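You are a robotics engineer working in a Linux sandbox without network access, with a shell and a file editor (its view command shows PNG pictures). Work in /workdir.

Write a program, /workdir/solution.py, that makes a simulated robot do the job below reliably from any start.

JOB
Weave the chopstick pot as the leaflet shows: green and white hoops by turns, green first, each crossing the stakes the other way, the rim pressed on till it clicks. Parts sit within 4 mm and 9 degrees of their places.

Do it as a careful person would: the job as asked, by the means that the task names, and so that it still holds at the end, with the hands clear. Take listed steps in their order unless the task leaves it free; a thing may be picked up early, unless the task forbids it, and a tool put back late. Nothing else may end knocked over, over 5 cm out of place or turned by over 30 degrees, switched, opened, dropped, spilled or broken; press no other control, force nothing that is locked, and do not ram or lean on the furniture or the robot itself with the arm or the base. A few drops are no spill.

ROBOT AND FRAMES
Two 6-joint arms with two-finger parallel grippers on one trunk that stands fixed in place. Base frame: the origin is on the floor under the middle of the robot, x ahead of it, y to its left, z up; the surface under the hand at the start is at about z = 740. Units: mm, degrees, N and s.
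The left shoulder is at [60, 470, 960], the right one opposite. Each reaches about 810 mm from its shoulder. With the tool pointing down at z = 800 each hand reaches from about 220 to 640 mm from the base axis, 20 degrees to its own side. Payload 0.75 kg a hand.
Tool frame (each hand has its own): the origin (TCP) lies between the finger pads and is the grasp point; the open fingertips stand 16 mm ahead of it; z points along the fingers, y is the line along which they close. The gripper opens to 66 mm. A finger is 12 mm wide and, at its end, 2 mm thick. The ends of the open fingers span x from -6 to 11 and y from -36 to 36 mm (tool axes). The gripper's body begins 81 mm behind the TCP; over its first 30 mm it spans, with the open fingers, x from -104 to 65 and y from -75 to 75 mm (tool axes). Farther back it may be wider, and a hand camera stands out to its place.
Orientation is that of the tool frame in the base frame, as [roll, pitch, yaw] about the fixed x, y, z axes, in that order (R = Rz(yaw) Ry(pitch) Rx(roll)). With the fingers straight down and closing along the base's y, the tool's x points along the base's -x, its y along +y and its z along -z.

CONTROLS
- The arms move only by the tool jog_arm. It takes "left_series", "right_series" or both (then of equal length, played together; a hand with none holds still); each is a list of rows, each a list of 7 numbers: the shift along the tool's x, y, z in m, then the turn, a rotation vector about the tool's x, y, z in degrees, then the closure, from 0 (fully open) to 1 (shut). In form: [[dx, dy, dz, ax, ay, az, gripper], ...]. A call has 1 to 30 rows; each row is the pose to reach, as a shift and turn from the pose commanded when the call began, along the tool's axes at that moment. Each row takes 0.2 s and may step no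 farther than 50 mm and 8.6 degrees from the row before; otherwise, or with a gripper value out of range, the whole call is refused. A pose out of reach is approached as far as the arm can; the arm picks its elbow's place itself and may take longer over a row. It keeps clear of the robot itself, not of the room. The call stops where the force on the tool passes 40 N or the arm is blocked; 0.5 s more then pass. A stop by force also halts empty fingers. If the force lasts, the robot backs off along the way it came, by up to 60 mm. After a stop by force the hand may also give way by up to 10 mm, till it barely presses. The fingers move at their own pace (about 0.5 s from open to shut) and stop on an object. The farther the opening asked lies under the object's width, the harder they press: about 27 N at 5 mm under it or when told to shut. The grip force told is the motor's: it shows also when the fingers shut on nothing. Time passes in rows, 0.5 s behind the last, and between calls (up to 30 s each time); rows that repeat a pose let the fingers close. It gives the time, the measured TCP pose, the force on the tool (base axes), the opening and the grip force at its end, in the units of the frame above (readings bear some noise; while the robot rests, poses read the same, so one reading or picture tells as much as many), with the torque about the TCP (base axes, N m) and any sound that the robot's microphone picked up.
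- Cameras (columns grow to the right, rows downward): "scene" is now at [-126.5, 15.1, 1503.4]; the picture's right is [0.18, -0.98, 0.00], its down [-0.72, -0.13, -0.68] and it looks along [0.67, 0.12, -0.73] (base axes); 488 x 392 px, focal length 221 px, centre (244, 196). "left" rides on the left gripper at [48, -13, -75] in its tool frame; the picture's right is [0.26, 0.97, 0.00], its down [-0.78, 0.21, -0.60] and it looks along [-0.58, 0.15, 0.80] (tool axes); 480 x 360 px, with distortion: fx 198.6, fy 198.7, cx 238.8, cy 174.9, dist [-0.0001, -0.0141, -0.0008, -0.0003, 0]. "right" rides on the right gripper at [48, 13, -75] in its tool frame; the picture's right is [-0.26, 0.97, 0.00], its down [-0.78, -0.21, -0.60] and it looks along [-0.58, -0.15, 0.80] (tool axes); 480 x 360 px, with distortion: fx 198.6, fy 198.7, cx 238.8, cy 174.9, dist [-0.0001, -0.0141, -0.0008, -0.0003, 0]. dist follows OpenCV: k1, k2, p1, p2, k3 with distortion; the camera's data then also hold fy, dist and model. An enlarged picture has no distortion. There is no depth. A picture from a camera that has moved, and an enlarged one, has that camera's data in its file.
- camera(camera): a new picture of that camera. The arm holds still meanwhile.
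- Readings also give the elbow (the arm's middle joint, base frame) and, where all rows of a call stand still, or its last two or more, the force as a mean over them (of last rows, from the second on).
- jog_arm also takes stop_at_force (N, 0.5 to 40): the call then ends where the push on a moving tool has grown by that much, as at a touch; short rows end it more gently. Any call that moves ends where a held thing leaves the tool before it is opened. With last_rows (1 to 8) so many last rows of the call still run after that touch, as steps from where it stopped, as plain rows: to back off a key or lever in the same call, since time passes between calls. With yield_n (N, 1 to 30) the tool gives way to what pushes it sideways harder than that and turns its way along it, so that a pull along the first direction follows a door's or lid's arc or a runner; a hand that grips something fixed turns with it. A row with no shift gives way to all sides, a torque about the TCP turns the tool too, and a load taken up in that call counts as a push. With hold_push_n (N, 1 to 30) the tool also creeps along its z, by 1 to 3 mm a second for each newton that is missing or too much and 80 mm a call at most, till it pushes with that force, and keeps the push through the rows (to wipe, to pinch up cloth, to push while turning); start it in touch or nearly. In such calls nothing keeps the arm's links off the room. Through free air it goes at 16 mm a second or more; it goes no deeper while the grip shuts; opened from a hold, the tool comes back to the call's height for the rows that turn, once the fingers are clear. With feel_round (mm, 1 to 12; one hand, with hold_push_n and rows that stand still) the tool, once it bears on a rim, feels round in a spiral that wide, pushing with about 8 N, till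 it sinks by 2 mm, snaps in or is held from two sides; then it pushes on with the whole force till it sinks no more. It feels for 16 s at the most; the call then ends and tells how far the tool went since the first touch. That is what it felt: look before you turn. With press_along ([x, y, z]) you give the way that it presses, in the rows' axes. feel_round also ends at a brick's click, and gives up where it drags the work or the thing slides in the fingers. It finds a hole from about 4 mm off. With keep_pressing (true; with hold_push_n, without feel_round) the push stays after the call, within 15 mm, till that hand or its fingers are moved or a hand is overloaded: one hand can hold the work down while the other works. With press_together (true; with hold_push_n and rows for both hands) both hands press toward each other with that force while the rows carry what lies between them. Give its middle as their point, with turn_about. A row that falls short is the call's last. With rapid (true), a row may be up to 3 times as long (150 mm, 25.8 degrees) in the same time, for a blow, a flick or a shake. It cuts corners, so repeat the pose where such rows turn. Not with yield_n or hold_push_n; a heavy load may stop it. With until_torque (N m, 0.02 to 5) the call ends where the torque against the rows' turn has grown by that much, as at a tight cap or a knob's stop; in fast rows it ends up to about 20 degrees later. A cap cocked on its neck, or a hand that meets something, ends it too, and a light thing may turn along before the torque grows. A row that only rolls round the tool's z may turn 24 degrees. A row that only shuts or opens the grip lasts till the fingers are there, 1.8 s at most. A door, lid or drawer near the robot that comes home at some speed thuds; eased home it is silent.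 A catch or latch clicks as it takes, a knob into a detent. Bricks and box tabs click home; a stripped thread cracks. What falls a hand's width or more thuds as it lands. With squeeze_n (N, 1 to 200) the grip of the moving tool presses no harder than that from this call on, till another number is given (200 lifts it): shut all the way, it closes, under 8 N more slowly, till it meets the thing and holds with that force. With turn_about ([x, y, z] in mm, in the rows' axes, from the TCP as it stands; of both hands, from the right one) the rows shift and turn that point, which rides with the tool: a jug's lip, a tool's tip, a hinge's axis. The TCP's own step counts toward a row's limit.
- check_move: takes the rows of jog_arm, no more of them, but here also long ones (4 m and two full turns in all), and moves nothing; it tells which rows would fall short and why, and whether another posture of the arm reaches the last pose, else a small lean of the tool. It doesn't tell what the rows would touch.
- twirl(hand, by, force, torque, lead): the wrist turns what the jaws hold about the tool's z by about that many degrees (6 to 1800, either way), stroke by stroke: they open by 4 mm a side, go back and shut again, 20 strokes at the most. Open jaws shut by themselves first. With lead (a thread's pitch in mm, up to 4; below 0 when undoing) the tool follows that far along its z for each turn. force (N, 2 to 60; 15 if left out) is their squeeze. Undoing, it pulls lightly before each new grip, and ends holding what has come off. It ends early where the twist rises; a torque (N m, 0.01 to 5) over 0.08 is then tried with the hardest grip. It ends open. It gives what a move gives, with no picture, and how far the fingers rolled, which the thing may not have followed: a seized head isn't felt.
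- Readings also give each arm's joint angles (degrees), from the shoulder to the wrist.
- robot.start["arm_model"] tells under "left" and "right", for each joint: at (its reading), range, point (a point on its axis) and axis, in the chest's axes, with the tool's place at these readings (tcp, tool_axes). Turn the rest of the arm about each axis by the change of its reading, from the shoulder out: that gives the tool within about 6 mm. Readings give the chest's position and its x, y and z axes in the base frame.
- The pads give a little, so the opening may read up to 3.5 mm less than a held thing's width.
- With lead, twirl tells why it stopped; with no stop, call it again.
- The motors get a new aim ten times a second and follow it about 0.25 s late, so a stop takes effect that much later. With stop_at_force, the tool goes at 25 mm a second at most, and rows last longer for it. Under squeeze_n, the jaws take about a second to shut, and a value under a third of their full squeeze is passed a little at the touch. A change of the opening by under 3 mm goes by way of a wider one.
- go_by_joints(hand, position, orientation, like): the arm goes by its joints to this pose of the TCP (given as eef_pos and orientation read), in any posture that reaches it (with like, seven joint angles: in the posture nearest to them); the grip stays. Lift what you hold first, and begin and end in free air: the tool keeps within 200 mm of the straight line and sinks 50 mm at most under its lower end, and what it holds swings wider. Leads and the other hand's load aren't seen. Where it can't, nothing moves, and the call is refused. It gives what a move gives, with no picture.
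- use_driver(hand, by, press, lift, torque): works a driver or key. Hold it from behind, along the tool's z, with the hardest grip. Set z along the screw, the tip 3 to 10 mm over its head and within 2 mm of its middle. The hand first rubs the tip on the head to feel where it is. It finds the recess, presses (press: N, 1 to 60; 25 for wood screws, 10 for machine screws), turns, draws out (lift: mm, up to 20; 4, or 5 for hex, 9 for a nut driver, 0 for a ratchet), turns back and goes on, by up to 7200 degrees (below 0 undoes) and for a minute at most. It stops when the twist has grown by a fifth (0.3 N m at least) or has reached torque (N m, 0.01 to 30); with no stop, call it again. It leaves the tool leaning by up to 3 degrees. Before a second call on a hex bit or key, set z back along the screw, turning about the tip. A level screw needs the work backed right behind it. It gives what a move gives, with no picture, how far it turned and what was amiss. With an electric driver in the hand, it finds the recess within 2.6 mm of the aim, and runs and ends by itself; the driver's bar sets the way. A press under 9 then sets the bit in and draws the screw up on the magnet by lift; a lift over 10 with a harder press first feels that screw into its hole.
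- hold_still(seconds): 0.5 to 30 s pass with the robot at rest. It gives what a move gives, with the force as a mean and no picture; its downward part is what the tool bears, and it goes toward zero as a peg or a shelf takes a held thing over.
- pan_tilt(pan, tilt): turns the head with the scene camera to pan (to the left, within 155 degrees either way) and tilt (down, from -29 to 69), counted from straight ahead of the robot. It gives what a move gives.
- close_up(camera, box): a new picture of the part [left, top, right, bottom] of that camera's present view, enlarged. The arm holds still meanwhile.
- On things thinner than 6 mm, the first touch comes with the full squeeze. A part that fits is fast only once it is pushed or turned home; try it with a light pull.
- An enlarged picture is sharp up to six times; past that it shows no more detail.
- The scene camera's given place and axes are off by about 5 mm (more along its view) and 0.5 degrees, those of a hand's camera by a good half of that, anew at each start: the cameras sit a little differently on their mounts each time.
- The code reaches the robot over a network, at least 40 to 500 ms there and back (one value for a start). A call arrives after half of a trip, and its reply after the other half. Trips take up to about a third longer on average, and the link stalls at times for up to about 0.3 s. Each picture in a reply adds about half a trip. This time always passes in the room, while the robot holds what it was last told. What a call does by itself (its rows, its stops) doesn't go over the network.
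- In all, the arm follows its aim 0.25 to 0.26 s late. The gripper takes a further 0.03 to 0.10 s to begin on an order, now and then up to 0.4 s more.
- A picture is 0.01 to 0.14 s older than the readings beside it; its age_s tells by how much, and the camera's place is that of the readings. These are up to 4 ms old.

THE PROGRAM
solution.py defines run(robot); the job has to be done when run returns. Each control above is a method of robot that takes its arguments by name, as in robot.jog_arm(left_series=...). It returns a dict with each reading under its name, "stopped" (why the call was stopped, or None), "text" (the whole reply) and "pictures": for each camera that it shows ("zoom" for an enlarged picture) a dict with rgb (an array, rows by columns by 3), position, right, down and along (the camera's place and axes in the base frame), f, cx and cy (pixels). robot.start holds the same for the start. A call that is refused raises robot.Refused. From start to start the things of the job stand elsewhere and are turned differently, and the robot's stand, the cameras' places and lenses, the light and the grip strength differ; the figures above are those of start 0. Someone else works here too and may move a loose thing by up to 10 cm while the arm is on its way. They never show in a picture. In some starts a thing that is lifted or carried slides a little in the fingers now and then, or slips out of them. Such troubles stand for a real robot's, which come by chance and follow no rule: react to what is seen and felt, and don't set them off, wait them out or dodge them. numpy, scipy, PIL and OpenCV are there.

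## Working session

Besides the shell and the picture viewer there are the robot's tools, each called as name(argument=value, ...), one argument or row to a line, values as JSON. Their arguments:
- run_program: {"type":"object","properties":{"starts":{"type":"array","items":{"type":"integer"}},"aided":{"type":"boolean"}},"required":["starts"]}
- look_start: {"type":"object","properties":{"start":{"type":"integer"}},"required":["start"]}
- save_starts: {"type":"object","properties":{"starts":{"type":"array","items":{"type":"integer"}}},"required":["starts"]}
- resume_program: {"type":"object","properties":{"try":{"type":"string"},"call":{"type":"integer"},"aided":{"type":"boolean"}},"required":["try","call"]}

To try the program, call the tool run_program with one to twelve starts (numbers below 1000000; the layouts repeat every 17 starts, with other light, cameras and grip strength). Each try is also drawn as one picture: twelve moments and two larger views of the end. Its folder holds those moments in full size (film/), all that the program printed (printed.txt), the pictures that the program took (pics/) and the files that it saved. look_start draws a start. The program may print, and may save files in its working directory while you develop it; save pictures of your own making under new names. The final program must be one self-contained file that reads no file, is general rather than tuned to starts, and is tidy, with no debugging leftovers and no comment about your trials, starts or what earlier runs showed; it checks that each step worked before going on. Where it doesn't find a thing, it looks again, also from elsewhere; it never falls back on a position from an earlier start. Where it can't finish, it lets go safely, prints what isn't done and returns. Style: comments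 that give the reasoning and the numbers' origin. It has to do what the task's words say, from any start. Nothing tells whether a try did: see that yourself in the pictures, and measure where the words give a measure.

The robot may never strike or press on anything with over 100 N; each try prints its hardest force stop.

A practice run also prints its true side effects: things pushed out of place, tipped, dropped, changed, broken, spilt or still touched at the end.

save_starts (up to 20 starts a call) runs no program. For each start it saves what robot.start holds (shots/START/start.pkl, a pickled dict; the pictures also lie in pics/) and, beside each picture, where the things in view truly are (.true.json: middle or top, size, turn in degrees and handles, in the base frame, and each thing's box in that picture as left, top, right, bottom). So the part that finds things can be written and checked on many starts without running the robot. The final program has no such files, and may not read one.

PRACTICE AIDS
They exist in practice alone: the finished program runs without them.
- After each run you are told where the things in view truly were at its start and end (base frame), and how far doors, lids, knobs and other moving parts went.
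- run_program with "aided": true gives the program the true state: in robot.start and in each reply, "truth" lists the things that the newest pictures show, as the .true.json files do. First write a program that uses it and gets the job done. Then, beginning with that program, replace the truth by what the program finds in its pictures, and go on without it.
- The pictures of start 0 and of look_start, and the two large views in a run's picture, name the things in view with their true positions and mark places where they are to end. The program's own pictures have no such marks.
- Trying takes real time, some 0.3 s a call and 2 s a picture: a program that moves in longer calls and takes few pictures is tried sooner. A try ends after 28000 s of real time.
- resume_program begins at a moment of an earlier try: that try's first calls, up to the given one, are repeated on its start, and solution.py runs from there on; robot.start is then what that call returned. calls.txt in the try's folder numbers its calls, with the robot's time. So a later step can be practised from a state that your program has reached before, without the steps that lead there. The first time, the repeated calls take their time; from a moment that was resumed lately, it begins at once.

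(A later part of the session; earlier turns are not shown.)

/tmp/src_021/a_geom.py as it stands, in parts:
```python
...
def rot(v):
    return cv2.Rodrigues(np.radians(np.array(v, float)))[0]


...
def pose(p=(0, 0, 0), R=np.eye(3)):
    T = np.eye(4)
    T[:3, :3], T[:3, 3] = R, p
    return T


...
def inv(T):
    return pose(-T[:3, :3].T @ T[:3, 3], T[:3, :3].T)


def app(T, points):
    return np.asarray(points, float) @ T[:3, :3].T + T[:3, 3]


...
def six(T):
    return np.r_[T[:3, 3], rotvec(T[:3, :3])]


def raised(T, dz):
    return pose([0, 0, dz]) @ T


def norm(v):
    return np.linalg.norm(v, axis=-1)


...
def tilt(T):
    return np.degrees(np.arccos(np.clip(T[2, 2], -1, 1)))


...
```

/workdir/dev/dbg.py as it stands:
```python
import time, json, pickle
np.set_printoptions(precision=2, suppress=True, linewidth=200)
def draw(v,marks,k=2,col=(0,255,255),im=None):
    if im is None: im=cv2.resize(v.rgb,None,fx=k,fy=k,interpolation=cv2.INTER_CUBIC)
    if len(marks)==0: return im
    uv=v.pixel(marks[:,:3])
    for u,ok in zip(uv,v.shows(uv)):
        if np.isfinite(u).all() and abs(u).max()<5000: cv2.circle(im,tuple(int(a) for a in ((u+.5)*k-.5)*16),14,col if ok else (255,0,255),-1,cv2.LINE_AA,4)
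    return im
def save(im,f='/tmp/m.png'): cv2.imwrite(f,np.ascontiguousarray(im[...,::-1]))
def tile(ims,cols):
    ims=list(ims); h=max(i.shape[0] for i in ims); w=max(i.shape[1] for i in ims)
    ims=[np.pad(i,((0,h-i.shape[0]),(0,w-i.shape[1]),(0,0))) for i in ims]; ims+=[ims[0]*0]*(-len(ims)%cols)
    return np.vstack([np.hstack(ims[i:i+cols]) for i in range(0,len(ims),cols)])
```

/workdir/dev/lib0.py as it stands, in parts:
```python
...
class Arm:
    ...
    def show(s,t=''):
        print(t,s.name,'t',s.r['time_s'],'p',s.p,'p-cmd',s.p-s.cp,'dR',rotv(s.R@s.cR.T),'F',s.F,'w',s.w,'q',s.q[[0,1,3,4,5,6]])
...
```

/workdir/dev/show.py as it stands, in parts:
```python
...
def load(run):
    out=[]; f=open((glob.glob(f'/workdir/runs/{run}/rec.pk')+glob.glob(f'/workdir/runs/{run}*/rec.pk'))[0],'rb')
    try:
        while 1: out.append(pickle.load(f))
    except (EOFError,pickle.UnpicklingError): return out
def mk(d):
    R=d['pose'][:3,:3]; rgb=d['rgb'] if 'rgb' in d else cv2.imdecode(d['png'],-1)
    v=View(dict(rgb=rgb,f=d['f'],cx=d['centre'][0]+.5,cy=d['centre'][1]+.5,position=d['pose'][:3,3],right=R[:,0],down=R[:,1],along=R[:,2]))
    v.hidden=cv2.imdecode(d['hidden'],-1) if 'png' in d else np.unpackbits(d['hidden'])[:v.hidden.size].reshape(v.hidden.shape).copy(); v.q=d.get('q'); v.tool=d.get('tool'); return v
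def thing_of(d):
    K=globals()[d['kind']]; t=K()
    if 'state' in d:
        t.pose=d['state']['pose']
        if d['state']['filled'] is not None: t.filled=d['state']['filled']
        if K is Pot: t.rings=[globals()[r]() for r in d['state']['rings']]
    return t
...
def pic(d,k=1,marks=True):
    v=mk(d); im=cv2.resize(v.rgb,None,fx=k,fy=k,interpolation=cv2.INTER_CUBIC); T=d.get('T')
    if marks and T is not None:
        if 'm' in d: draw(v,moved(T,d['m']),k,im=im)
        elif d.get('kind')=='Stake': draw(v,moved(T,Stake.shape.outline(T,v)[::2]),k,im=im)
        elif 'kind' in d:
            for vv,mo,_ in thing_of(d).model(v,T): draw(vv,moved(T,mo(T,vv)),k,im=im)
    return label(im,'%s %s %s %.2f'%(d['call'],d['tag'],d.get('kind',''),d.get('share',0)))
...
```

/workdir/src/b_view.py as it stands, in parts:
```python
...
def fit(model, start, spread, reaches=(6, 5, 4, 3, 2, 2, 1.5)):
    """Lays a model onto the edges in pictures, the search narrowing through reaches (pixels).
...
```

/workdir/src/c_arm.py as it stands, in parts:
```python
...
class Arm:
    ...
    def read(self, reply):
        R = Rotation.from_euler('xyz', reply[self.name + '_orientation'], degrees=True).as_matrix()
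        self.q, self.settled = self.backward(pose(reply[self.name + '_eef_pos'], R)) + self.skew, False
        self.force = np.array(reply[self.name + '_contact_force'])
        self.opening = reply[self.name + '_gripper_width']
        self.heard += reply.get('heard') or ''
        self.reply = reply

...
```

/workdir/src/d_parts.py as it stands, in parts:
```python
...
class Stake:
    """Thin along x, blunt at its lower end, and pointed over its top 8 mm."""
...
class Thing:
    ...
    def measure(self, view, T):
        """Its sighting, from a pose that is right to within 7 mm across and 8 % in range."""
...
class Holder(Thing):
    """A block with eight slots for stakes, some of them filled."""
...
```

View /tmp/m.png

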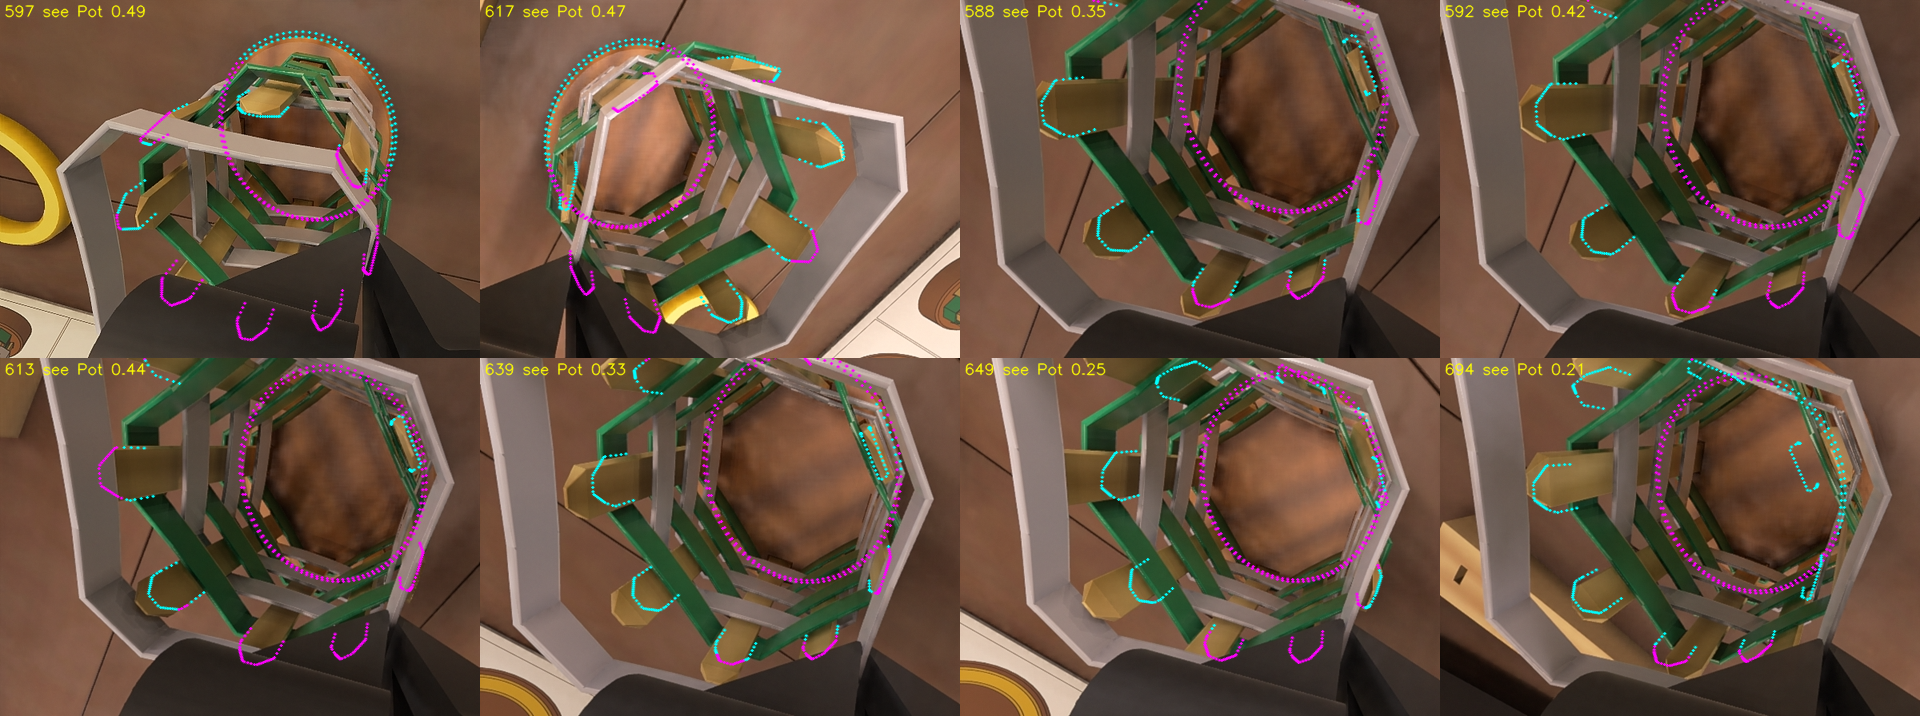

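```bash
cd /workdir && cat > dev/pot_bench.py <<'E'
exec(open('/workdir/dev/show.py').read().split("if __name__")[0])
def cases(least=6,runs=('022_start3','022_start5','022_start7','022_start8','022_start15')):
    for r in runs:
        for d in load(r):
            if d['tag']=='see' and d['kind']=='Pot' and len(d['state']['rings'])>=least: d['run']=r; yield d
def tipdiff(A,B): return app(inv(A)@B,[0,0,129])-[0,0,129]
E
cat > /tmp/t.py <<'E'
exec(open('/workdir/dev/pot_bench.py').read())
out=[]
for d in cases(7):
    v=mk(d); p=thing_of(d); T0=d['T0']
    a=fit(p.model(v,T0),T0,(10,10,10,4,4,5),(8,8,6,5,4,3,2,2,1.5))
    # with top hoop
    def model(view,T=None): return Holder.model(p,view,T)+[(view,p.stakes,Stake.tone),(view,p.top_hoop,p.rings[-1].tone)]
    p.model=model
    b=p.measure(v,T0)
    c=fit(model(v,T0),T0,(10,10,10,4,4,5),(12,8,8,6,5,4,3,2,2,1.5))
    print(d['run'][4:],d['call'],'old %.2f'%d['share'],tipdiff(T0,d['T']).round(1),'prior %.2f'%a.share,tipdiff(T0,a.pose).round(1),'hoop %.2f'%b.share,tipdiff(T0,b.pose).round(1),'hp %.2f'%c.share,tipdiff(T0,c.pose).round(1))
E
python3 /tmp/t.py | sed 's/  */ /g'
```

```text
start3 582 old 0.57 [ 0.2 3.1 -2. ] prior 0.53 [ 0.7 -0. 2.7] hoop 0.43 [ 0.2 3.1 -2.2] hp 0.38 [-0. 1.2 5.9]
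start3 585 old 0.78 [ 2. -2.7 -3.3] prior 0.70 [ 1.9 -2.4 -3.4] hoop 0.57 [ 2. -2.7 -3.2] hp 0.55 [ 1.9 -2.4 -3.3]
start3 588 old 0.60 [-1.3 -0.5 5.8] prior 0.77 [0.2 0.5 0.8] hoop 0.43 [-2.5 1.5 11. ] hp 0.46 [-0.1 0.7 1.4]
start3 594 old 0.53 [-0.3 0.1 1.7] prior 0.53 [-0.3 0.1 1.8] hoop 0.39 [-0.3 -0.5 1.7] hp 0.41 [-1. 1.3 4.7]
start3 597 old 0.49 [-0.2 0.2 1. ] prior 0.50 [-0.2 0.2 1. ] hoop 0.40 [-0.6 0.9 2.7] hp 0.41 [-0.6 0.8 2.7]
start3 599 old 0.62 [ 0.9 -0.7 -5.4] prior 0.62 [ 0.9 -0.7 -5.5] hoop 0.42 [-0.4 -0.8 -0.5] hp 0.53 [-1.1 3.1 3.5]
start3 602 old 0.72 [ 0.3 -0.5 -0.7] prior 0.50 [-0.1 0.3 -0. ] hoop 0.55 [-0.4 1.3 4.9] hp 0.42 [-0.6 0.9 1.2]
start3 606 old 0.75 [-0.7 -0.5 -0. ] prior 0.78 [-0.6 1.7 -0.9] hoop 0.42 [-0.9 1.9 -0.1] hp 0.42 [-0.8 1.9 -0.1]
start3 608 old 0.58 [ 0.5 2.7 -0.2] prior 0.71 [ 0.7 0.6 -1. ] hoop 0.46 [ 0.4 2.8 -0.2] hp 0.37 [-0.5 1.2 3.7]
start3 610 old 0.81 [ 0.4 -0. -0.5] prior 0.63 [0.1 0.2 0.2] hoop 0.46 [0.1 0.3 0.5] hp 0.46 [0.1 0.3 0.5]
start3 612 old 0.75 [-0.2 -0.2 0.7] prior 0.75 [-0.2 -0.3 0.6] hoop 0.36 [-4.9 -0.7 12.7] hp 0.44 [ 0.9 -4.4 -5.3]
start5 679 old 0.69 [0.2 0.1 1.7] prior 0.69 [0.2 0.1 1.7] hoop 0.47 [-0.2 -0.1 1.2] hp 0.41 [-1.1 0.8 0.4]
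start5 682 old 0.69 [-0.2 -0.1 0.7] prior 0.70 [-0.2 -0.1 0.7] hoop 0.44 [-2.4 0.3 1. ] hp 0.44 [-2.4 0.3 1.1]
start5 686 old 0.73 [-0.2 0.1 -0.4] prior 0.72 [-0.2 0.1 -0.3] hoop 0.40 [-1.9 0.7 -1.5] hp 0.45 [-2.2 0.3 0.2]
start5 688 old 0.83 [-1.5 1.1 0.1] prior 0.64 [-1.7 1.9 4.5] hoop 0.49 [-1.7 0.5 -1.2] hp 0.49 [-1.8 0.5 -1.1]
start5 691 old 0.84 [ 0.4 -0.1 -0.7] prior 0.84 [ 0.4 -0.1 -0.7] hoop 0.55 [ 0.4 -0.1 -1. ] hp 0.60 [-0. -0.2 -2.3]
start7 609 old 0.59 [ 0.5 -0.6 -0.4] prior 0.70 [ 0.4 -0.3 -0.8] hoop 0.48 [-1.3 0.3 -0.9] hp 0.43 [-0.7 0.3 0.1]
start7 612 old 0.62 [-0.1 0. -0.2] prior 0.62 [-0.1 0.1 -0.5] hoop 0.46 [-0.1 0.2 -0.6] hp 0.44 [-0.2 1.1 -1.2]
start7 615 old 0.57 [-0.3 0.1 -0.5] prior 0.56 [-0.3 0.1 -0.5] hoop 0.38 [-1.1 1. 0.1] hp 0.42 [-0.3 1.2 -1.1]
start7 617 old 0.47 [-0. 1.2 -0.8] prior 0.62 [-0.1 1.3 -0.8] hoop 0.43 [-0.3 1.2 -0.4] hp 0.43 [-0.1 1.3 -0.8]
start7 620 old 0.64 [-0.1 -0.3 1.9] prior 0.64 [-0.1 -0.3 1.9] hoop 0.45 [ 0.3 -0.1 -0.4] hp 0.45 [ 0.3 -0.1 -0.4]
start8 583 old 0.70 [ 3.2 -2.9 -3.4] prior 0.69 [ 3.3 -2.5 -4.1] hoop 0.28 [ 3.8 -2.5 -11.4] hp 0.62 [ 3.6 -2.8 -3.4]
start8 586 old 0.77 [-0.1 0.3 -0.9] prior 0.77 [-0.1 0.3 -0.9] hoop 0.61 [ 0.3 0.2 -0.3] hp 0.62 [ 0.3 0.2 -0.3]
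start8 588 old 0.35 [-0.4 1. -6. ] prior 0.70 [-0.3 0. -0. ] hoop 0.51 [-0.3 -0.6 0. ] hp 0.53 [-0.5 -0.3 -0.2]
start8 592 old 0.42 [ 1.1 -0.2 -7.3] prior 0.80 [ 0.2 0.1 -1. ] hoop 0.63 [ 0.1 -0.3 -1.4] hp 0.62 [ 0. -0.3 -1.4]
start8 595 old 0.74 [-0.5 -0.3 0.9] prior 0.74 [-0.5 -0.3 0.9] hoop 0.57 [ 0.3 -0.4 -0.2] hp 0.59 [ 0.3 -0.3 -0.2]
start8 599 old 0.77 [ 0.7 0.2 -0.1] prior 0.77 [ 0.7 0.2 -0.1] hoop 0.66 [ 0.9 0. -0.4] hp 0.66 [ 0.9 0. -0.4]
start8 603 old 0.78 [-0.1 0.5 -0.1] prior 0.78 [-0.2 0.4 0.1] hoop 0.64 [ 0.1 0.2 -0.9] hp 0.65 [ 0.1 0.2 -1. ]
start8 605 old 0.70 [-0.7 -0.7 0.3] prior 0.69 [-0.7 -0.7 0.3] hoop 0.60 [-0. -0.3 -0.9] hp 0.60 [-0. -0.3 -1. ]
start8 609 old 0.83 [ 0.8 0.9 -0.4] prior 0.83 [ 0.8 0.9 -0.4] hoop 0.67 [ 1. 0.7 -0.5] hp 0.67 [ 1. 0.7 -0.5]
start8 611 old 0.77 [-0.2 -0.1 -1.2] prior 0.77 [-0.2 -0.1 -1.2] hoop 0.61 [-0.4 -0.5 -1.3] hp 0.63 [-0.5 -0.6 -1.3]
start8 613 old 0.44 [-0.1 0.2 -6.8] prior 0.73 [-0.7 -0.6 1.5] hoop 0.61 [-0.1 -1. 0.3] hp 0.59 [-0.1 -0.9 0.2]
start8 636 old 0.60 [-2.8 -3.2 -3.4] prior 0.47 [-3. -2. -1.3] hoop 0.41 [-3.3 -2. -2.3] hp 0.42 [-3.9 -3.4 -1.4]
start8 639 old 0.33 [ -0.6 0.1 -12.5] prior 0.52 [-0.6 0.1 -0.6] hoop 0.48 [0.4 0.5 2.1] hp 0.49 [0.4 0.5 2.2]
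start8 643 old 0.52 [-0.2 0.5 -0.3] prior 0.53 [-0.2 0.7 -0.8] hoop 0.48 [ 0. 0.6 -0.2] hp 0.49 [-0. 0.5 -0.2]
start8 647 old 0.66 [-0.4 0.5 -1.2] prior 0.67 [-0.4 0.5 -1.3] hoop 0.55 [-0.2 0.3 -1. ] hp 0.54 [ 0.8 -1. -1.2]
start8 649 old 0.25 [ 3.1 3.9 -20.3] prior 0.78 [-0.3 -1. 1.9] hoop 0.65 [-0.2 -0.5 -0.1] hp 0.65 [-0.2 -0.5 -0.1]
start8 674 old 0.68 [-1.1 -4.5 2.1] prior 0.69 [-1.1 -4.5 2.1] hoop 0.54 [-0.9 -4.6 1.2] hp 0.56 [-1.1 -4.7 1.7]
start8 677 old 0.67 [-0.9 0.5 -1.1] prior 0.66 [-0.9 0.5 -1.1] hoop 0.48 [-0.9 1.8 -2.8] hp 0.52 [-0.7 1.7 -3.4]
start8 681 old 0.69 [-0.4 0. 0.1] prior 0.69 [-0.4 -0. 0.1] hoop 0.52 [-0.4 0.2 -0.5] hp 0.65 [ 1. 1.1 -2.1]
start8 686 old 0.64 [ 0.1 -0. -0.5] prior 0.61 [ 0.1 -0. -0.5] hoop 0.64 [ 1.4 0.8 -2.4] hp 0.63 [ 1.4 0.8 -2.4]
start8 688 old 0.70 [ 0.9 1.3 -1.5] prior 0.64 [ 0.7 1. -0.9] hoop 0.69 [ 1.1 0.8 -2.4] hp 0.69 [ 1.1 0.8 -2.4]
start8 692 old 0.75 [ 1.5 -1.6 1.8] prior 0.76 [ 1.5 -1.5 1.8] hoop 0.59 [0.4 0.1 0.1] hp 0.60 [0.4 0.1 0.1]
start8 694 old 0.21 [ -6.2 8. -19.5] prior 0.80 [ 0.1 -0.4 -1.7] hoop 0.24 [ -3.6 8.2 -19.4] hp 0.60 [-0.7 0.7 -2.7]
start8 697 old 0.43 [-0.3 -0.1 -2.9] prior 0.86 [ 0.8 0.4 -1.3] hoop 0.62 [-0.2 1.7 -1.2] hp 0.62 [-0.2 1.6 -1.2]
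start8 700 old 0.76 [ 2. -0.5 0.6] prior 0.77 [ 2. -0.5 0.6] hoop 0.54 [ 0.1 -1.5 2.3] hp 0.40 [-0.7 0. -2.4]
start8 702 old 0.43 [-2.4 1.9 -4.4] prior 0.53 [-0.2 -1.5 1.4] hoop 0.32 [-0.7 0.8 -8.5] hp 0.38 [-1.4 -0.5 0.9]
start8 705 old 0.71 [-0.5 0.3 -1.3] prior 0.72 [-0.5 0.4 -0.7] hoop 0.53 [-0.5 -0.3 0.4] hp 0.53 [-0.5 -0.3 0.4]
start8 707 old 0.43 [-0.1 0.6 -4.6] prior 0.60 [-0. 0.4 2.8] hoop 0.44 [-0.7 -0.5 1.6] hp 0.44 [-1.3 -1.3 0.7]
start8 712 old 0.74 [ 1.5 0.7 -0.6] prior 0.74 [ 1.5 0.7 -0.5] hoop 0.60 [ 1.8 1.3 -0.4] hp 0.59 [ 1.9 1.3 -0.4]
start8 715 old 0.76 [-0.2 0.1 0.3] prior 0.74 [-0.2 0.1 0.3] hoop 0.61 [-0.4 0.1 0.2] hp 0.60 [-0.4 0.1 0.1]
start8 717 old 0.42 [-0.4 1. -2.2] prior 0.73 [-0. -0.2 0. ] hoop 0.49 [-1.9 -0.5 -1.4] hp 0.51 [-0.1 -0. 0.2]
start8 721 old 0.66 [-0.3 -1.3 -0.4] prior 0.76 [ 0.5 -1. 2.2] hoop 0.50 [-1.2 -1.4 -0.9] hp 0.63 [ 0.3 -1.1 -0.5]
start8 760 old 0.53 [0.2 3.8 0.2] prior 0.59 [-0. 1.7 0.9] hoop 0.53 [0.2 3.8 0.2] hp 0.59 [-0. 1.7 1. ]
start8 801 old 0.54 [-0.5 -0.5 -1.7] prior 0.48 [-2.5 0.6 1.5] hoop 0.54 [-0.5 -0.5 -1.7] hp 0.49 [-2.5 0.6 1.5]
start8 804 old 0.54 [-0.2 -0.6 -0. ] prior 0.55 [-0.3 -0.5 0. ] hoop 0.54 [-0.2 -0.6 -0. ] hp 0.55 [-0.3 -0.5 0.1]
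start8 806 old 0.62 [0.3 0.9 1.2] prior 0.62 [0.3 0.9 1.2] hoop 0.62 [0.3 0.9 1.2] hp 0.62 [0.3 0.9 1.2]
start8 810 old 0.66 [-0.4 -0.4 -0.4] prior 0.65 [-0.4 -0.4 -0.4] hoop 0.66 [-0.4 -0.4 -0.4] hp 0.67 [-0.4 -0.4 -0.4]
start8 812 old 0.69 [-6.6 6. 3.6] prior 0.64 [-9.4 -0.4 -2.8] hoop 0.69 [-6.6 6. 3.6] hp 0.40 [-23.2 -11.5 -14.2]
start8 816 old 0.39 [-2.7 0.6 0. ] prior 0.44 [-2.5 -0.5 -0.6] hoop 0.39 [-2.7 0.6 0. ] hp 0.42 [-4.1 8.6 11.4]
start8 820 old 0.41 [-1.5 -0.7 -0.7] prior 0.45 [-1.7 -0.8 -0.5] hoop 0.41 [-1.5 -0.7 -0.7] hp 0.42 [-1.7 -0.8 -0.5]
start8 855 old 0.36 [ 4.3 -8.7 -40.4] prior 0.21 [ -1.7 -5.1 -14.6] hoop 0.36 [ 4.3 -8.7 -40.4] hp 0.24 [-6.1 -1.6 -8.9]
start15 696 old 0.61 [-1.1 0.9 -0.4] prior 0.61 [-0.5 -0.6 -2. ] hoop 0.45 [-1.5 0.4 -1.4] hp 0.42 [-1.2 0.7 -0.7]
start15 699 old 0.54 [ 0.1 -0.4 0. ] prior 0.64 [ 0.6 -1.4 -1.1] hoop 0.43 [-0.5 -0.8 -1.1] hp 0.43 [-0.6 -1. -1.3]
start15 703 old 0.50 [0.1 0.5 0.2] prior 0.59 [ 0.6 -0.8 -1.3] hoop 0.35 [-0.2 0.3 -0.1] hp 0.34 [-0.1 0.4 -0.2]
start15 705 old 0.55 [-0.2 -0.2 -0.2] prior 0.56 [-0.2 -0.2 -0.2] hoop 0.38 [-2.5 -0.7 0.4] hp 0.44 [-0.9 -0.3 -1.5]
start15 709 old 0.54 [ 0.1 -0.2 -0. ] prior 0.54 [ 0.1 -0.2 0. ] hoop 0.43 [-0.4 -0.9 -1.1] hp 0.43 [-0.4 -1. -1. ]
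start15 712 old 0.61 [ 0.4 -0.3 -0.3] prior 0.61 [ 0.4 -0.3 -0.3] hoop 0.43 [-0.2 -0.9 -1.4] hp 0.43 [-0.2 -0.9 -1.4]
start15 715 old 0.53 [ 0.1 0. -0.3] prior 0.55 [ 0.1 0. -0.3] hoop 0.40 [-0.6 -0.8 -1.2] hp 0.42 [-0.5 -0.6 -1.2]
start15 717 old 0.45 [-0. 0.3 1. ] prior 0.54 [0.9 0.7 4.3] hoop 0.45 [-1.4 0.9 -0.7] hp 0.46 [-0.7 -0.4 -0.7]
start15 759 old 0.50 [ 1.7 3.1 -2.2] prior 0.57 [-0.2 1. -4.8] hoop 0.50 [ 1.7 3.1 -2.2] hp 0.47 [ 0.7 -0. -4.1]
start15 762 old 0.49 [0.2 0.6 0.8] prior 0.49 [0.2 0.6 0.8] hoop 0.49 [0.2 0.6 0.8] hp 0.49 [-0.6 -3.5 -1.3]
start15 764 old 0.49 [ 0.3 -0.4 -0.7] prior 0.48 [ 0.3 -0.4 -0.7] hoop 0.49 [ 0.3 -0.4 -0.7] hp 0.49 [ 0.3 -0.4 -0.7]
start15 766 old 0.54 [-0. 1.9 0.1] prior 0.74 [-1.2 -0.1 -2.6] hoop 0.54 [-0. 1.9 0.1] hp 0.74 [-1.2 -0.1 -2.6]
```

```bash
cd /workdir && p(){ sed -n "$2p" runs/022_start$1/log.txt | grep -v -E " trim|--- step|rise" | cut -c1-135| sed 's/  */ /g'; echo; }; p 3 410,424; p 5 545,559; p 15 283,291; p 15 488,526; cat > /tmp/t.py <<'E'
exec(open('/workdir/dev/show.py').read().split("if __name__")[0])
ims=[]
for s,c in ((3,473),(5,664),(15,330)):
    ims+=[pic(d) for d in load(f'022_start{s}') if 'pose' in d and c-1<=d['call']<=c]
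ims+=[pic(d) for d in load(f'022_start15') if 'pose' in d and 553<=d['call']<=590 and d['tag']=='held'][:6]
save(tile(ims[:12],4))
E
python3 /tmp/t.py
```

```text
 460 1007 see left foot [443.86 192.98 765.82 -0.24 -0.1 1.84] moved [ 0.08 0.13 -0.92 0.07 0.05 -0.13] 0.72 [-2.1 0.4 
 460 1007 poised [0.24 0.53] 6.58
 460 1007 poised [ 0.76 0.09 6.58 -0.38 -0.6 0.17]
 461 1011 down [ 0.6 0.37 -3.93 0.15 0.15 0.18] [-5.3 2.5 1.6]
 462 1011 see left foot [444.7 191.43 765.74 -0.1 -0.05 0.99] moved [-0.17 -0.58 -0.97 0.38 0.21 -0.74] 0.8 [-2.04 0.32 -
 463 1011 held green hoop [-0.06 -0.01 0.07 0.12 -0.06 0.02] 0.89 0.1
 463 1011 seen [-0.03 1.31 -3.03 -0.15 -0.01 0.92] -3.13 -2.93
 464 1016 deep [ -0.88 2.25 -10.29 0.4 0.65 0.94] [-5.2 3.3 2.2]
 469 1024 take white hoop right True lean 0.0 [ 55.47 38.43 102.67 1.34 41.17 -34.92]
 473 1037 TROUBLE the white hoop is not where it was
 477 1047 see right white hoop [ 276.89 -160.46 755.7 -1.08 1.86 56.29] moved [ 38.44 -21.51 0.49 -0.18 2.35 6.69]

 644 1317 at [ 0.1 -1.99 2.28 0.53 -0.01 0.05]
 646 1320 at [ 0.12 1.58 0.12 -0.27 -0.12 0.03]
 649 1323 held white hoop [-0.39 -0.22 0.7 -0.04 1.42 0.3 ] 0.88 0.0
 649 1323 lay down [330. 10. 754.3 0. 0. 130.94]
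 654 1339 down [-0.19 -0.82 -1.83 -0.03 -0.24 -0.16] [ 1.3 -0.6 8.5]
 657 1343 see right white hoop [329.77 10.06 754.53 -1.06 -0.54 131.61] moved [ 1.42 -0.99 0.56 -1.03 0.97 0.01] 0.91 [ 0.07
 657 1343 take white hoop left False lean 0.0 [-56.07 62.69 54.16 -0.84 63.89 41.11]
 661 1357 see left white hoop [357.15 0.36 754.28 -0.93 -2.74 128.54] moved [-27.3 -17.47 -0.04 -2.11 -0.51 -2.13] 0.79 [
 664 1361 TROUBLE the white hoop is not where it was
 668 1372 see left white hoop [358.42 -67.02 757.24 4.76 -1.31 128.98] moved [-52.23 43.62 8.23 3.24 -3.61 -0.03] 0.88 [

 324 578 top [ 1.26 -2.44 3.8 0.85 0.54 -0.84] 0.72
 324 578 take green hoop left False lean 0.0 [-22.3 29.72 120.86 2.91 29.51 -38.84]
 327 592 see left green hoop [357.79 323.01 754.38 0.01 0.22 62.93] moved [ 1.32 3.17 -0.53 0.2 0.17 0.27] 0.88 [-1.11 
 330 594 TROUBLE the green hoop is not where it was
 334 604 see left green hoop [384.76 382.05 757.45 0.54 2.71 66.93] moved [63.49 1. 4.77 1.67 1.97 3.63] 0.9 [-1.15 

 561 1050 poised [ 1.23 -0.63] 5.79
 564 1056 see left foot [393.43 127.29 766.03 -0.09 0.1 35.69] moved [ 0.12 0.09 -0.34 0.17 -0.01 -0.15] 0.65 [-1.14 0.37 
 564 1056 poised [-0.15 0.95] 8.02
 564 1056 poised [ 0.48 -0.24 8.02 -0.87 0.6 0.21]
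 565 1059 down [ 1.12 0.35 -3.33 0.31 -0.18 0.21] [-11. 9.9 -0.9]
 566 1059 see left foot [392.73 127. 765.97 -0.09 0.04 35.49] moved [-0.13 -0.03 -0.87 0.05 -0.12 -0.11] 0.67 [-1.15 0.22 
 567 1059 held white hoop [ 0.41 -0.4 -1.79 3.16 2.9 -0.12] 0.71 0.0
 567 1059 seen [ 1.57 -0.03 -4.32 3.48 2.89 0.17] -7.26 -1.29
 569 1064 held white hoop [-0.45 0.46 1.77 -3.09 -2.84 0.1 ] 0.71 0.0
 570 1064 see left foot [393.48 127.02 766.02 -0.1 0.24 35.81] moved [-0.58 0.22 0.5 0.07 0.37 0.06] 0.68 [-1.15 0.31 
 574 1074 see left foot [392.96 127.72 766.01 -0.15 0.07 35.92] moved [ 0.73 -0.15 0.4 -0.26 -0.27 0.2 ] 0.65 [-1.15 0.35 
 574 1074 poised [-0.01 -0.5 ] 4.98
 574 1074 poised [-0.79 -0.51 4.97 -0.24 0.36 -0.27]
 575 1077 down [-0.47 0.13 -6.03 0.79 -0.3 -0.26] [-14.8 12.7 -2. ]
 576 1077 see left foot [392.65 127.14 765.95 -0.1 0.05 35.7 ] moved [-0.16 -0.01 -1.19 0.2 -0.06 -0.11] 0.7 [-1.16 0.16 -
 577 1077 held white hoop [ 0.35 -0.36 -1.78 3.02 2.83 -0.09] 0.7 0.0
 577 1077 seen [ 0.3 -0.32 -6.44 3.72 2.72 -0.2 ] -9.41 -3.37
 579 1082 held white hoop [-0.47 0.49 1.71 -3.05 -2.88 0.07] 0.72 0.0
 580 1082 see left foot [390.48 127.84 765.9 -0.19 -0.08 36.09] moved [-0.35 0.51 0.05 -0.3 -0.27 0.67] 0.64 [-1.17 0.16 
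 584 1092 see left foot [391.08 128.06 765.88 -0.22 -0.07 35.35] moved [ 0.49 -0.66 -0.24 -0.09 0.11 -1.01] 0.61 [-1.2 0.07 
 584 1092 poised [-1.05 -0.16] 5.84
 586 1095 see left foot [391.04 128.21 765.86 -0.23 -0.09 35.33] moved [ 0.18 0.08 -0.15 -0. -0.03 0.01] 0.59 [-1.21 0.05 
 586 1095 poised [0.22 0.45] 7.09
 586 1095 poised [ 0.05 -0.68 7.09 -0.74 0.42 0.07]
 587 1098 down [ 0.47 0.6 -3.48 0.29 -0.23 0.08] [-6.6 4.7 1.5]
 588 1098 see left foot [391.01 128.47 765.8 -0.22 -0.04 35.35] moved [-0.01 0.32 -0.56 0.08 0.11 -0.06] 0.6 [-1.22 -0.06 
 589 1098 held white hoop [ 0.4 -0.41 -1.78 3.13 2.91 -0.09] 0.71 0.0
 589 1098 seen [ 0.92 0.05 -4.97 3.38 2.64 0.06] -7.75 -2.11
 590 1104 TROUBLE the white hoop does not go over the stakes
```

View /tmp/m.png

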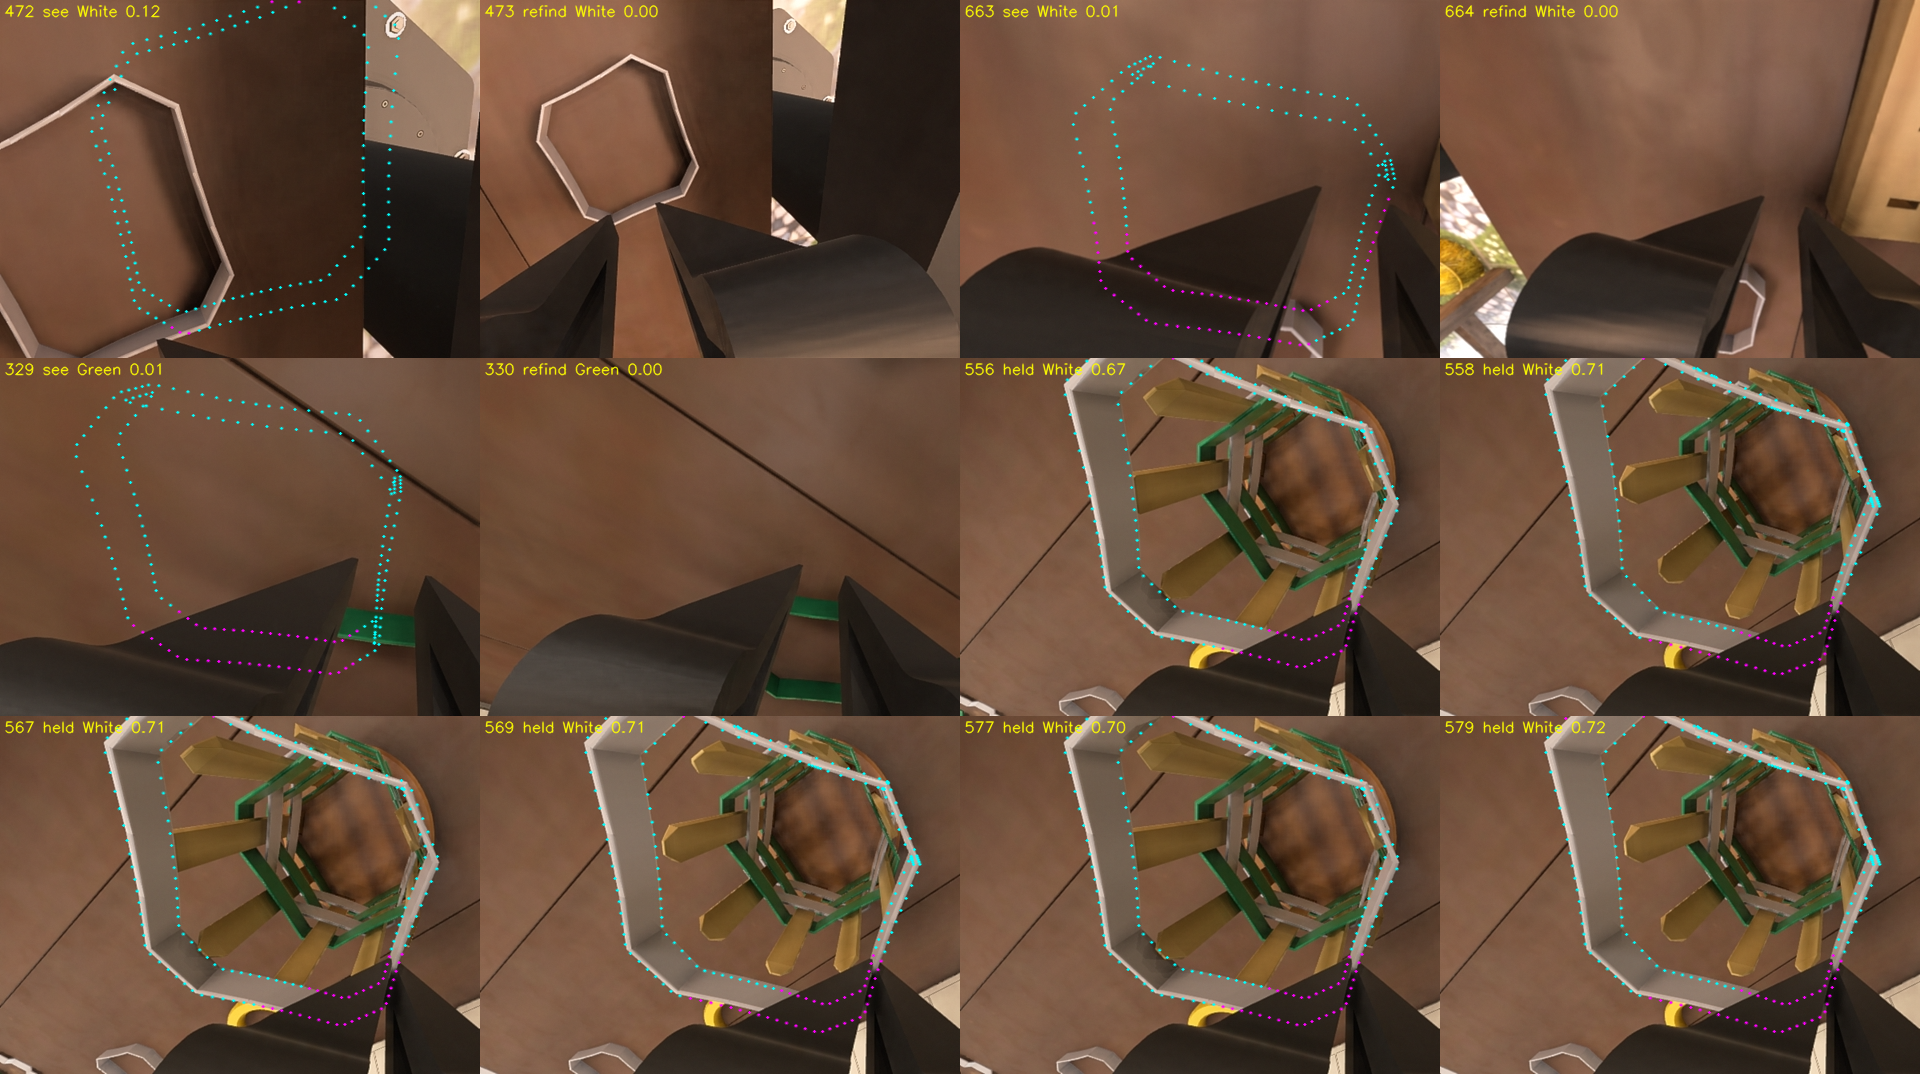

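```bash
cd /workdir && cat > /tmp/t.py <<'E'
exec(open('/workdir/dev/show.py').read().split("if __name__")[0])
R=load('022_start15')
ds=[d for d in R if 'pose' in d and 535<=d['call']<=590 and d['tag']=='held']
for d in ds: 
    H=inv(d['tool'])@d['T']; print(d['call'],six(inv(ds[0]['tool'])@ds[0]['T']) if d is ds[0] else '',H[:3,2],H[:3,3],round(d['share'],2))
a,b=[d for d in ds if d['call'] in (567,569)]
Hb=inv(b['tool'])@b['T']; a2=dict(a,T=a['tool']@Hb)
save(np.hstack([pic(x,3)[:,200:1380] for x in (a,a2)]))
E
python3 /tmp/t.py
```

```text
543 [  19.52  -34.04    7.66 -163.28  -72.62   -0.65] [-0.    0.02 -1.  ] [ 19.52 -34.04   7.66] 0.71
547  [ 0.   -0.05 -1.  ] [ 19.51 -34.6    5.83] 0.71
556  [-0.    0.02 -1.  ] [ 19.51 -34.04   7.57] 0.67
558  [ 0.   -0.05 -1.  ] [ 19.52 -34.68   5.87] 0.71
567  [-0.    0.02 -1.  ] [ 19.5  -34.01   7.63] 0.71
569  [ 0.   -0.05 -1.  ] [ 19.53 -34.62   5.84] 0.71
577  [-0.    0.02 -1.  ] [ 19.49 -34.03   7.6 ] 0.7
579  [ 0.   -0.05 -1.  ] [ 19.54 -34.67   5.87] 0.72
589  [-0.    0.02 -1.  ] [ 19.5  -34.01   7.62] 0.71
```

View /tmp/m.png

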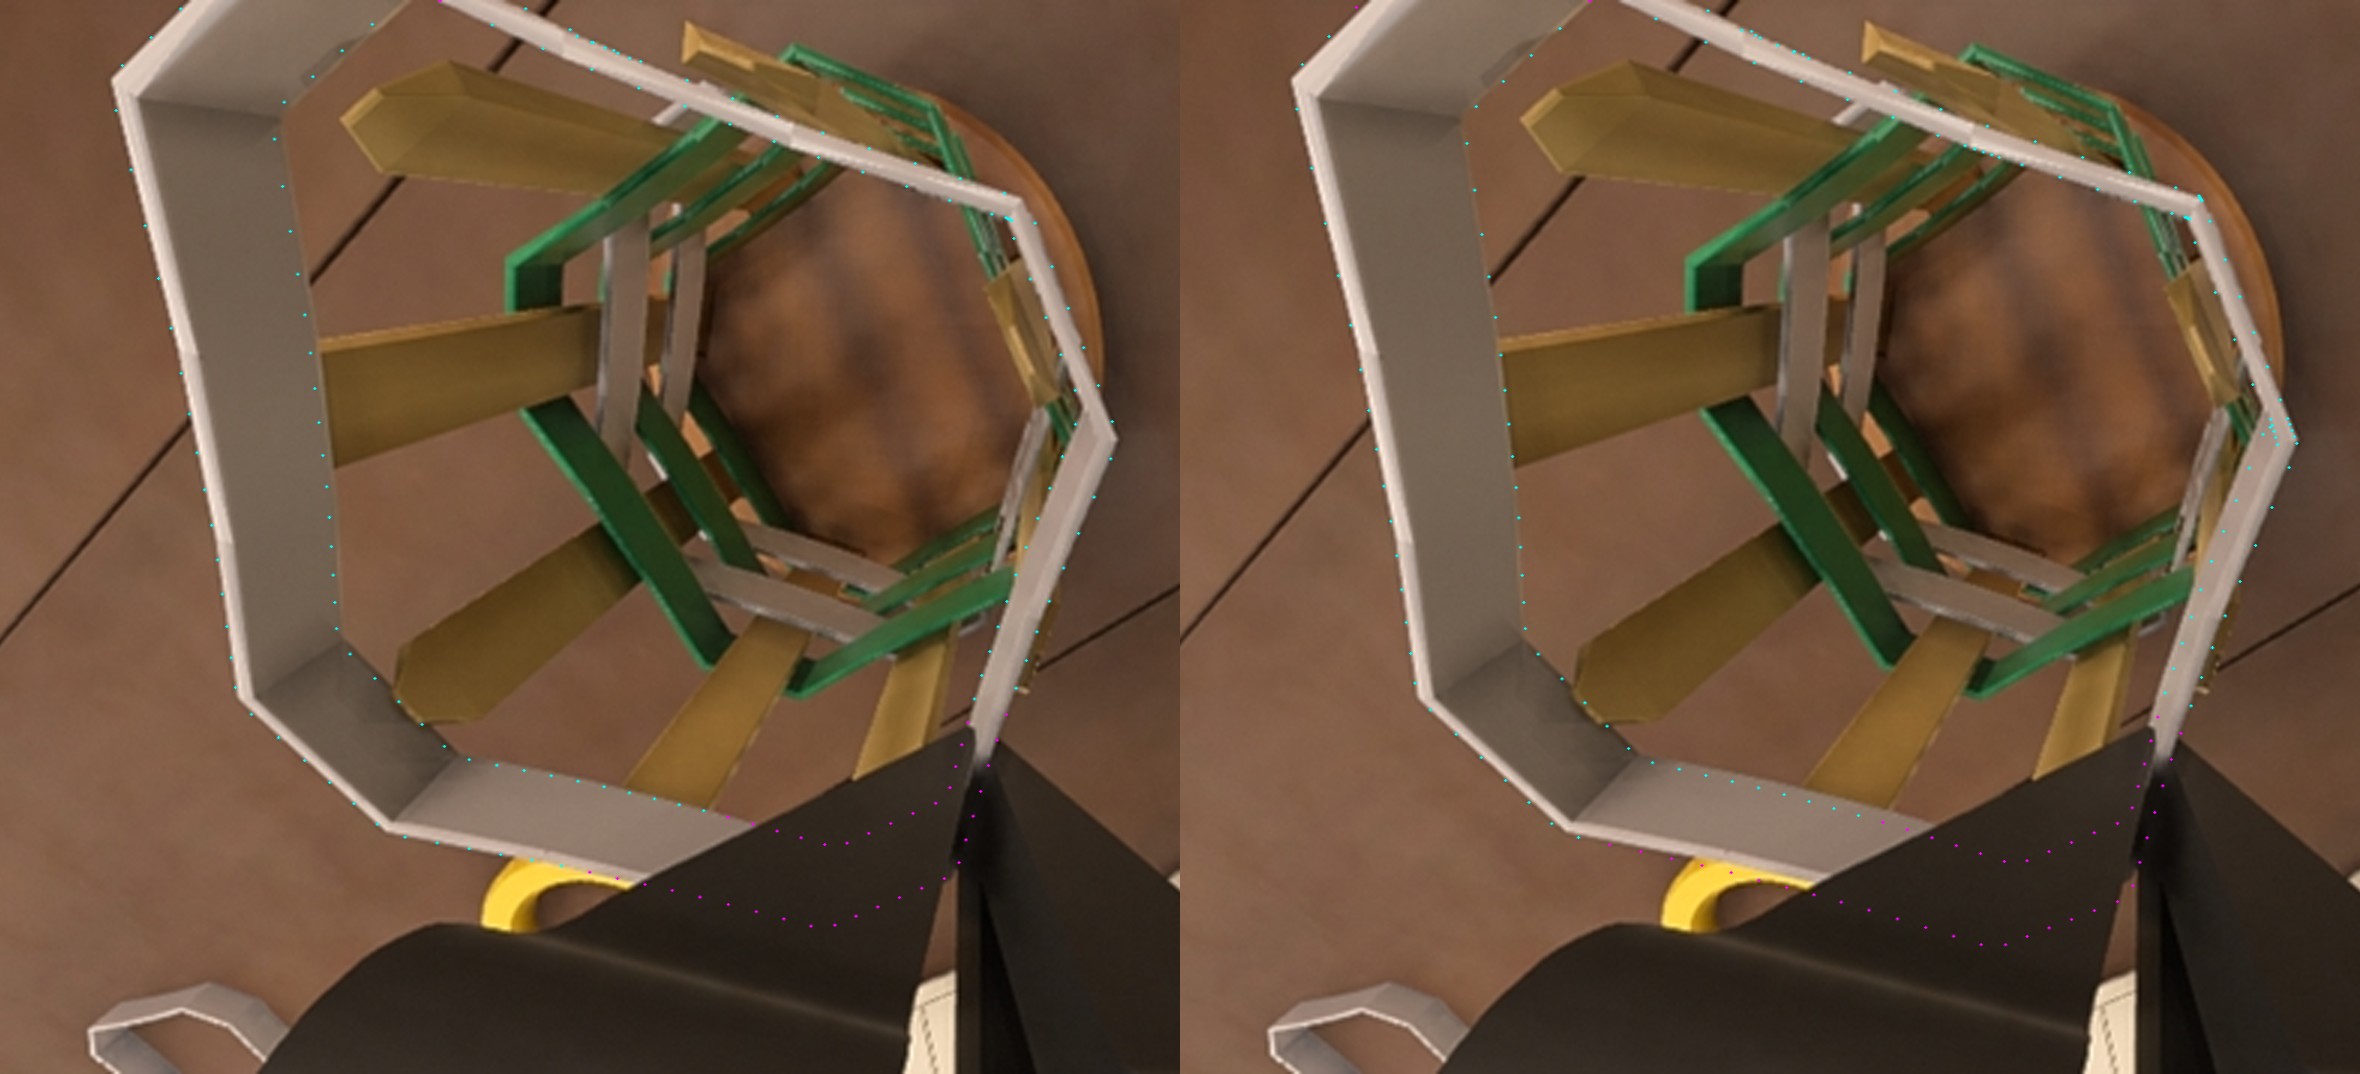

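```bash
cd /workdir && cat > /tmp/t.py <<'E'
exec(open('/workdir/dev/pot_bench.py').read())
rng=np.random.default_rng(0); hits=lambda s:s.share*s.shown
res={}
ds=list(cases(6))
ds=[d for d in ds if len(d['state']['rings'])<8][int(sys.argv[1])::2]
for d in ds:
    v=mk(d); p=thing_of(d); T0=d['T0']; RE=(8,8,6,5,4,3,2,2,1.5)
    tipf=lambda T,x: T@pose([0,0,129])@pose(x[:3],rot(x[3:]))@pose([0,0,-129])
    F=lambda T,sp,re=RE: fit(p.model(v,T),T,sp,re)
    W=(10,10,10,4,4,5); N=(5,5,5,1.5,1.5,3)
    old=F(d['T'],W,(2,1.5))
    c=dict(old=[old],prior=[old,F(T0,W)],tight=[old,F(T0,N)],dz=[old]+[F(raised(T0,z),N) for z in (0,-3,3)],
       far=[old,F(T0,N),F(T0,N,(16,12,8,6,5,4,3,2,2,1.5))])
    allc=[s for l in c.values() for s in l]+[F(tipf(T0,rng.normal(size=6)*[1.5,1.5,2.5,.5,.5,1]),N) for _ in range(8)]
    best=max(allc,key=hits)
    for k,l in c.items():
        s=max(l,key=hits); e=tipdiff(best.pose,s.pose); res.setdefault(k,[]).append([norm(e[:2]),abs(e[2]),tilt(inv(best.pose)@s.pose),s.share])
for k,l in res.items():
    l=np.array(l); print(k,len(l),'xy',np.percentile(l[:,0],[75,90,100]),'z',np.percentile(l[:,1],[75,90,100]),'tilt',np.percentile(l[:,2],[90,100]),'share',np.percentile(l[:,3],[0,5,50]))
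E
python3 /tmp/t.py 0 > /tmp/o0 & python3 /tmp/t.py 1 > /tmp/o1; wait; cat /tmp/o0 /tmp/o1
```

```text
old 47 xy [0.91 1.85 4.97] z [ 0.95  5.01 21.97] tilt [1.53 2.8 ] share [0.25 0.44 0.64]
prior 47 xy [0.27 1.21 2.88] z [0.5  0.99 5.19] tilt [1.2  2.33] share [0.5  0.54 0.66]
tight 47 xy [0.25 1.21 2.94] z [0.38 1.03 5.07] tilt [1.06 2.8 ] share [0.5  0.54 0.66]
dz 47 xy [0.13 0.67 2.89] z [0.17 0.95 5.19] tilt [0.98 2.8 ] share [0.5  0.54 0.67]
far 47 xy [0.13 0.67 2.75] z [0.14 0.92 4.9 ] tilt [0.97 2.8 ] share [0.5  0.56 0.69]
old 46 xy [ 1.4   1.94 10.17] z [ 1.32  4.59 17.93] tilt [1.88 5.21] share [0.19 0.39 0.66]
prior 46 xy [0.84 1.99 3.34] z [0.65 1.25 8.67] tilt [1.03 5.21] share [0.5  0.54 0.69]
tight 46 xy [0.74 1.96 3.34] z [0.65 1.71 8.66] tilt [1.1  5.21] share [0.48 0.56 0.69]
dz 46 xy [0.36 1.97 3.34] z [0.6  1.31 8.73] tilt [0.99 5.21] share [0.49 0.56 0.69]
far 46 xy [0.35 1.41 3.34] z [0.41 1.14 3.83] tilt [1.08 5.21] share [0.53 0.57 0.69]
```

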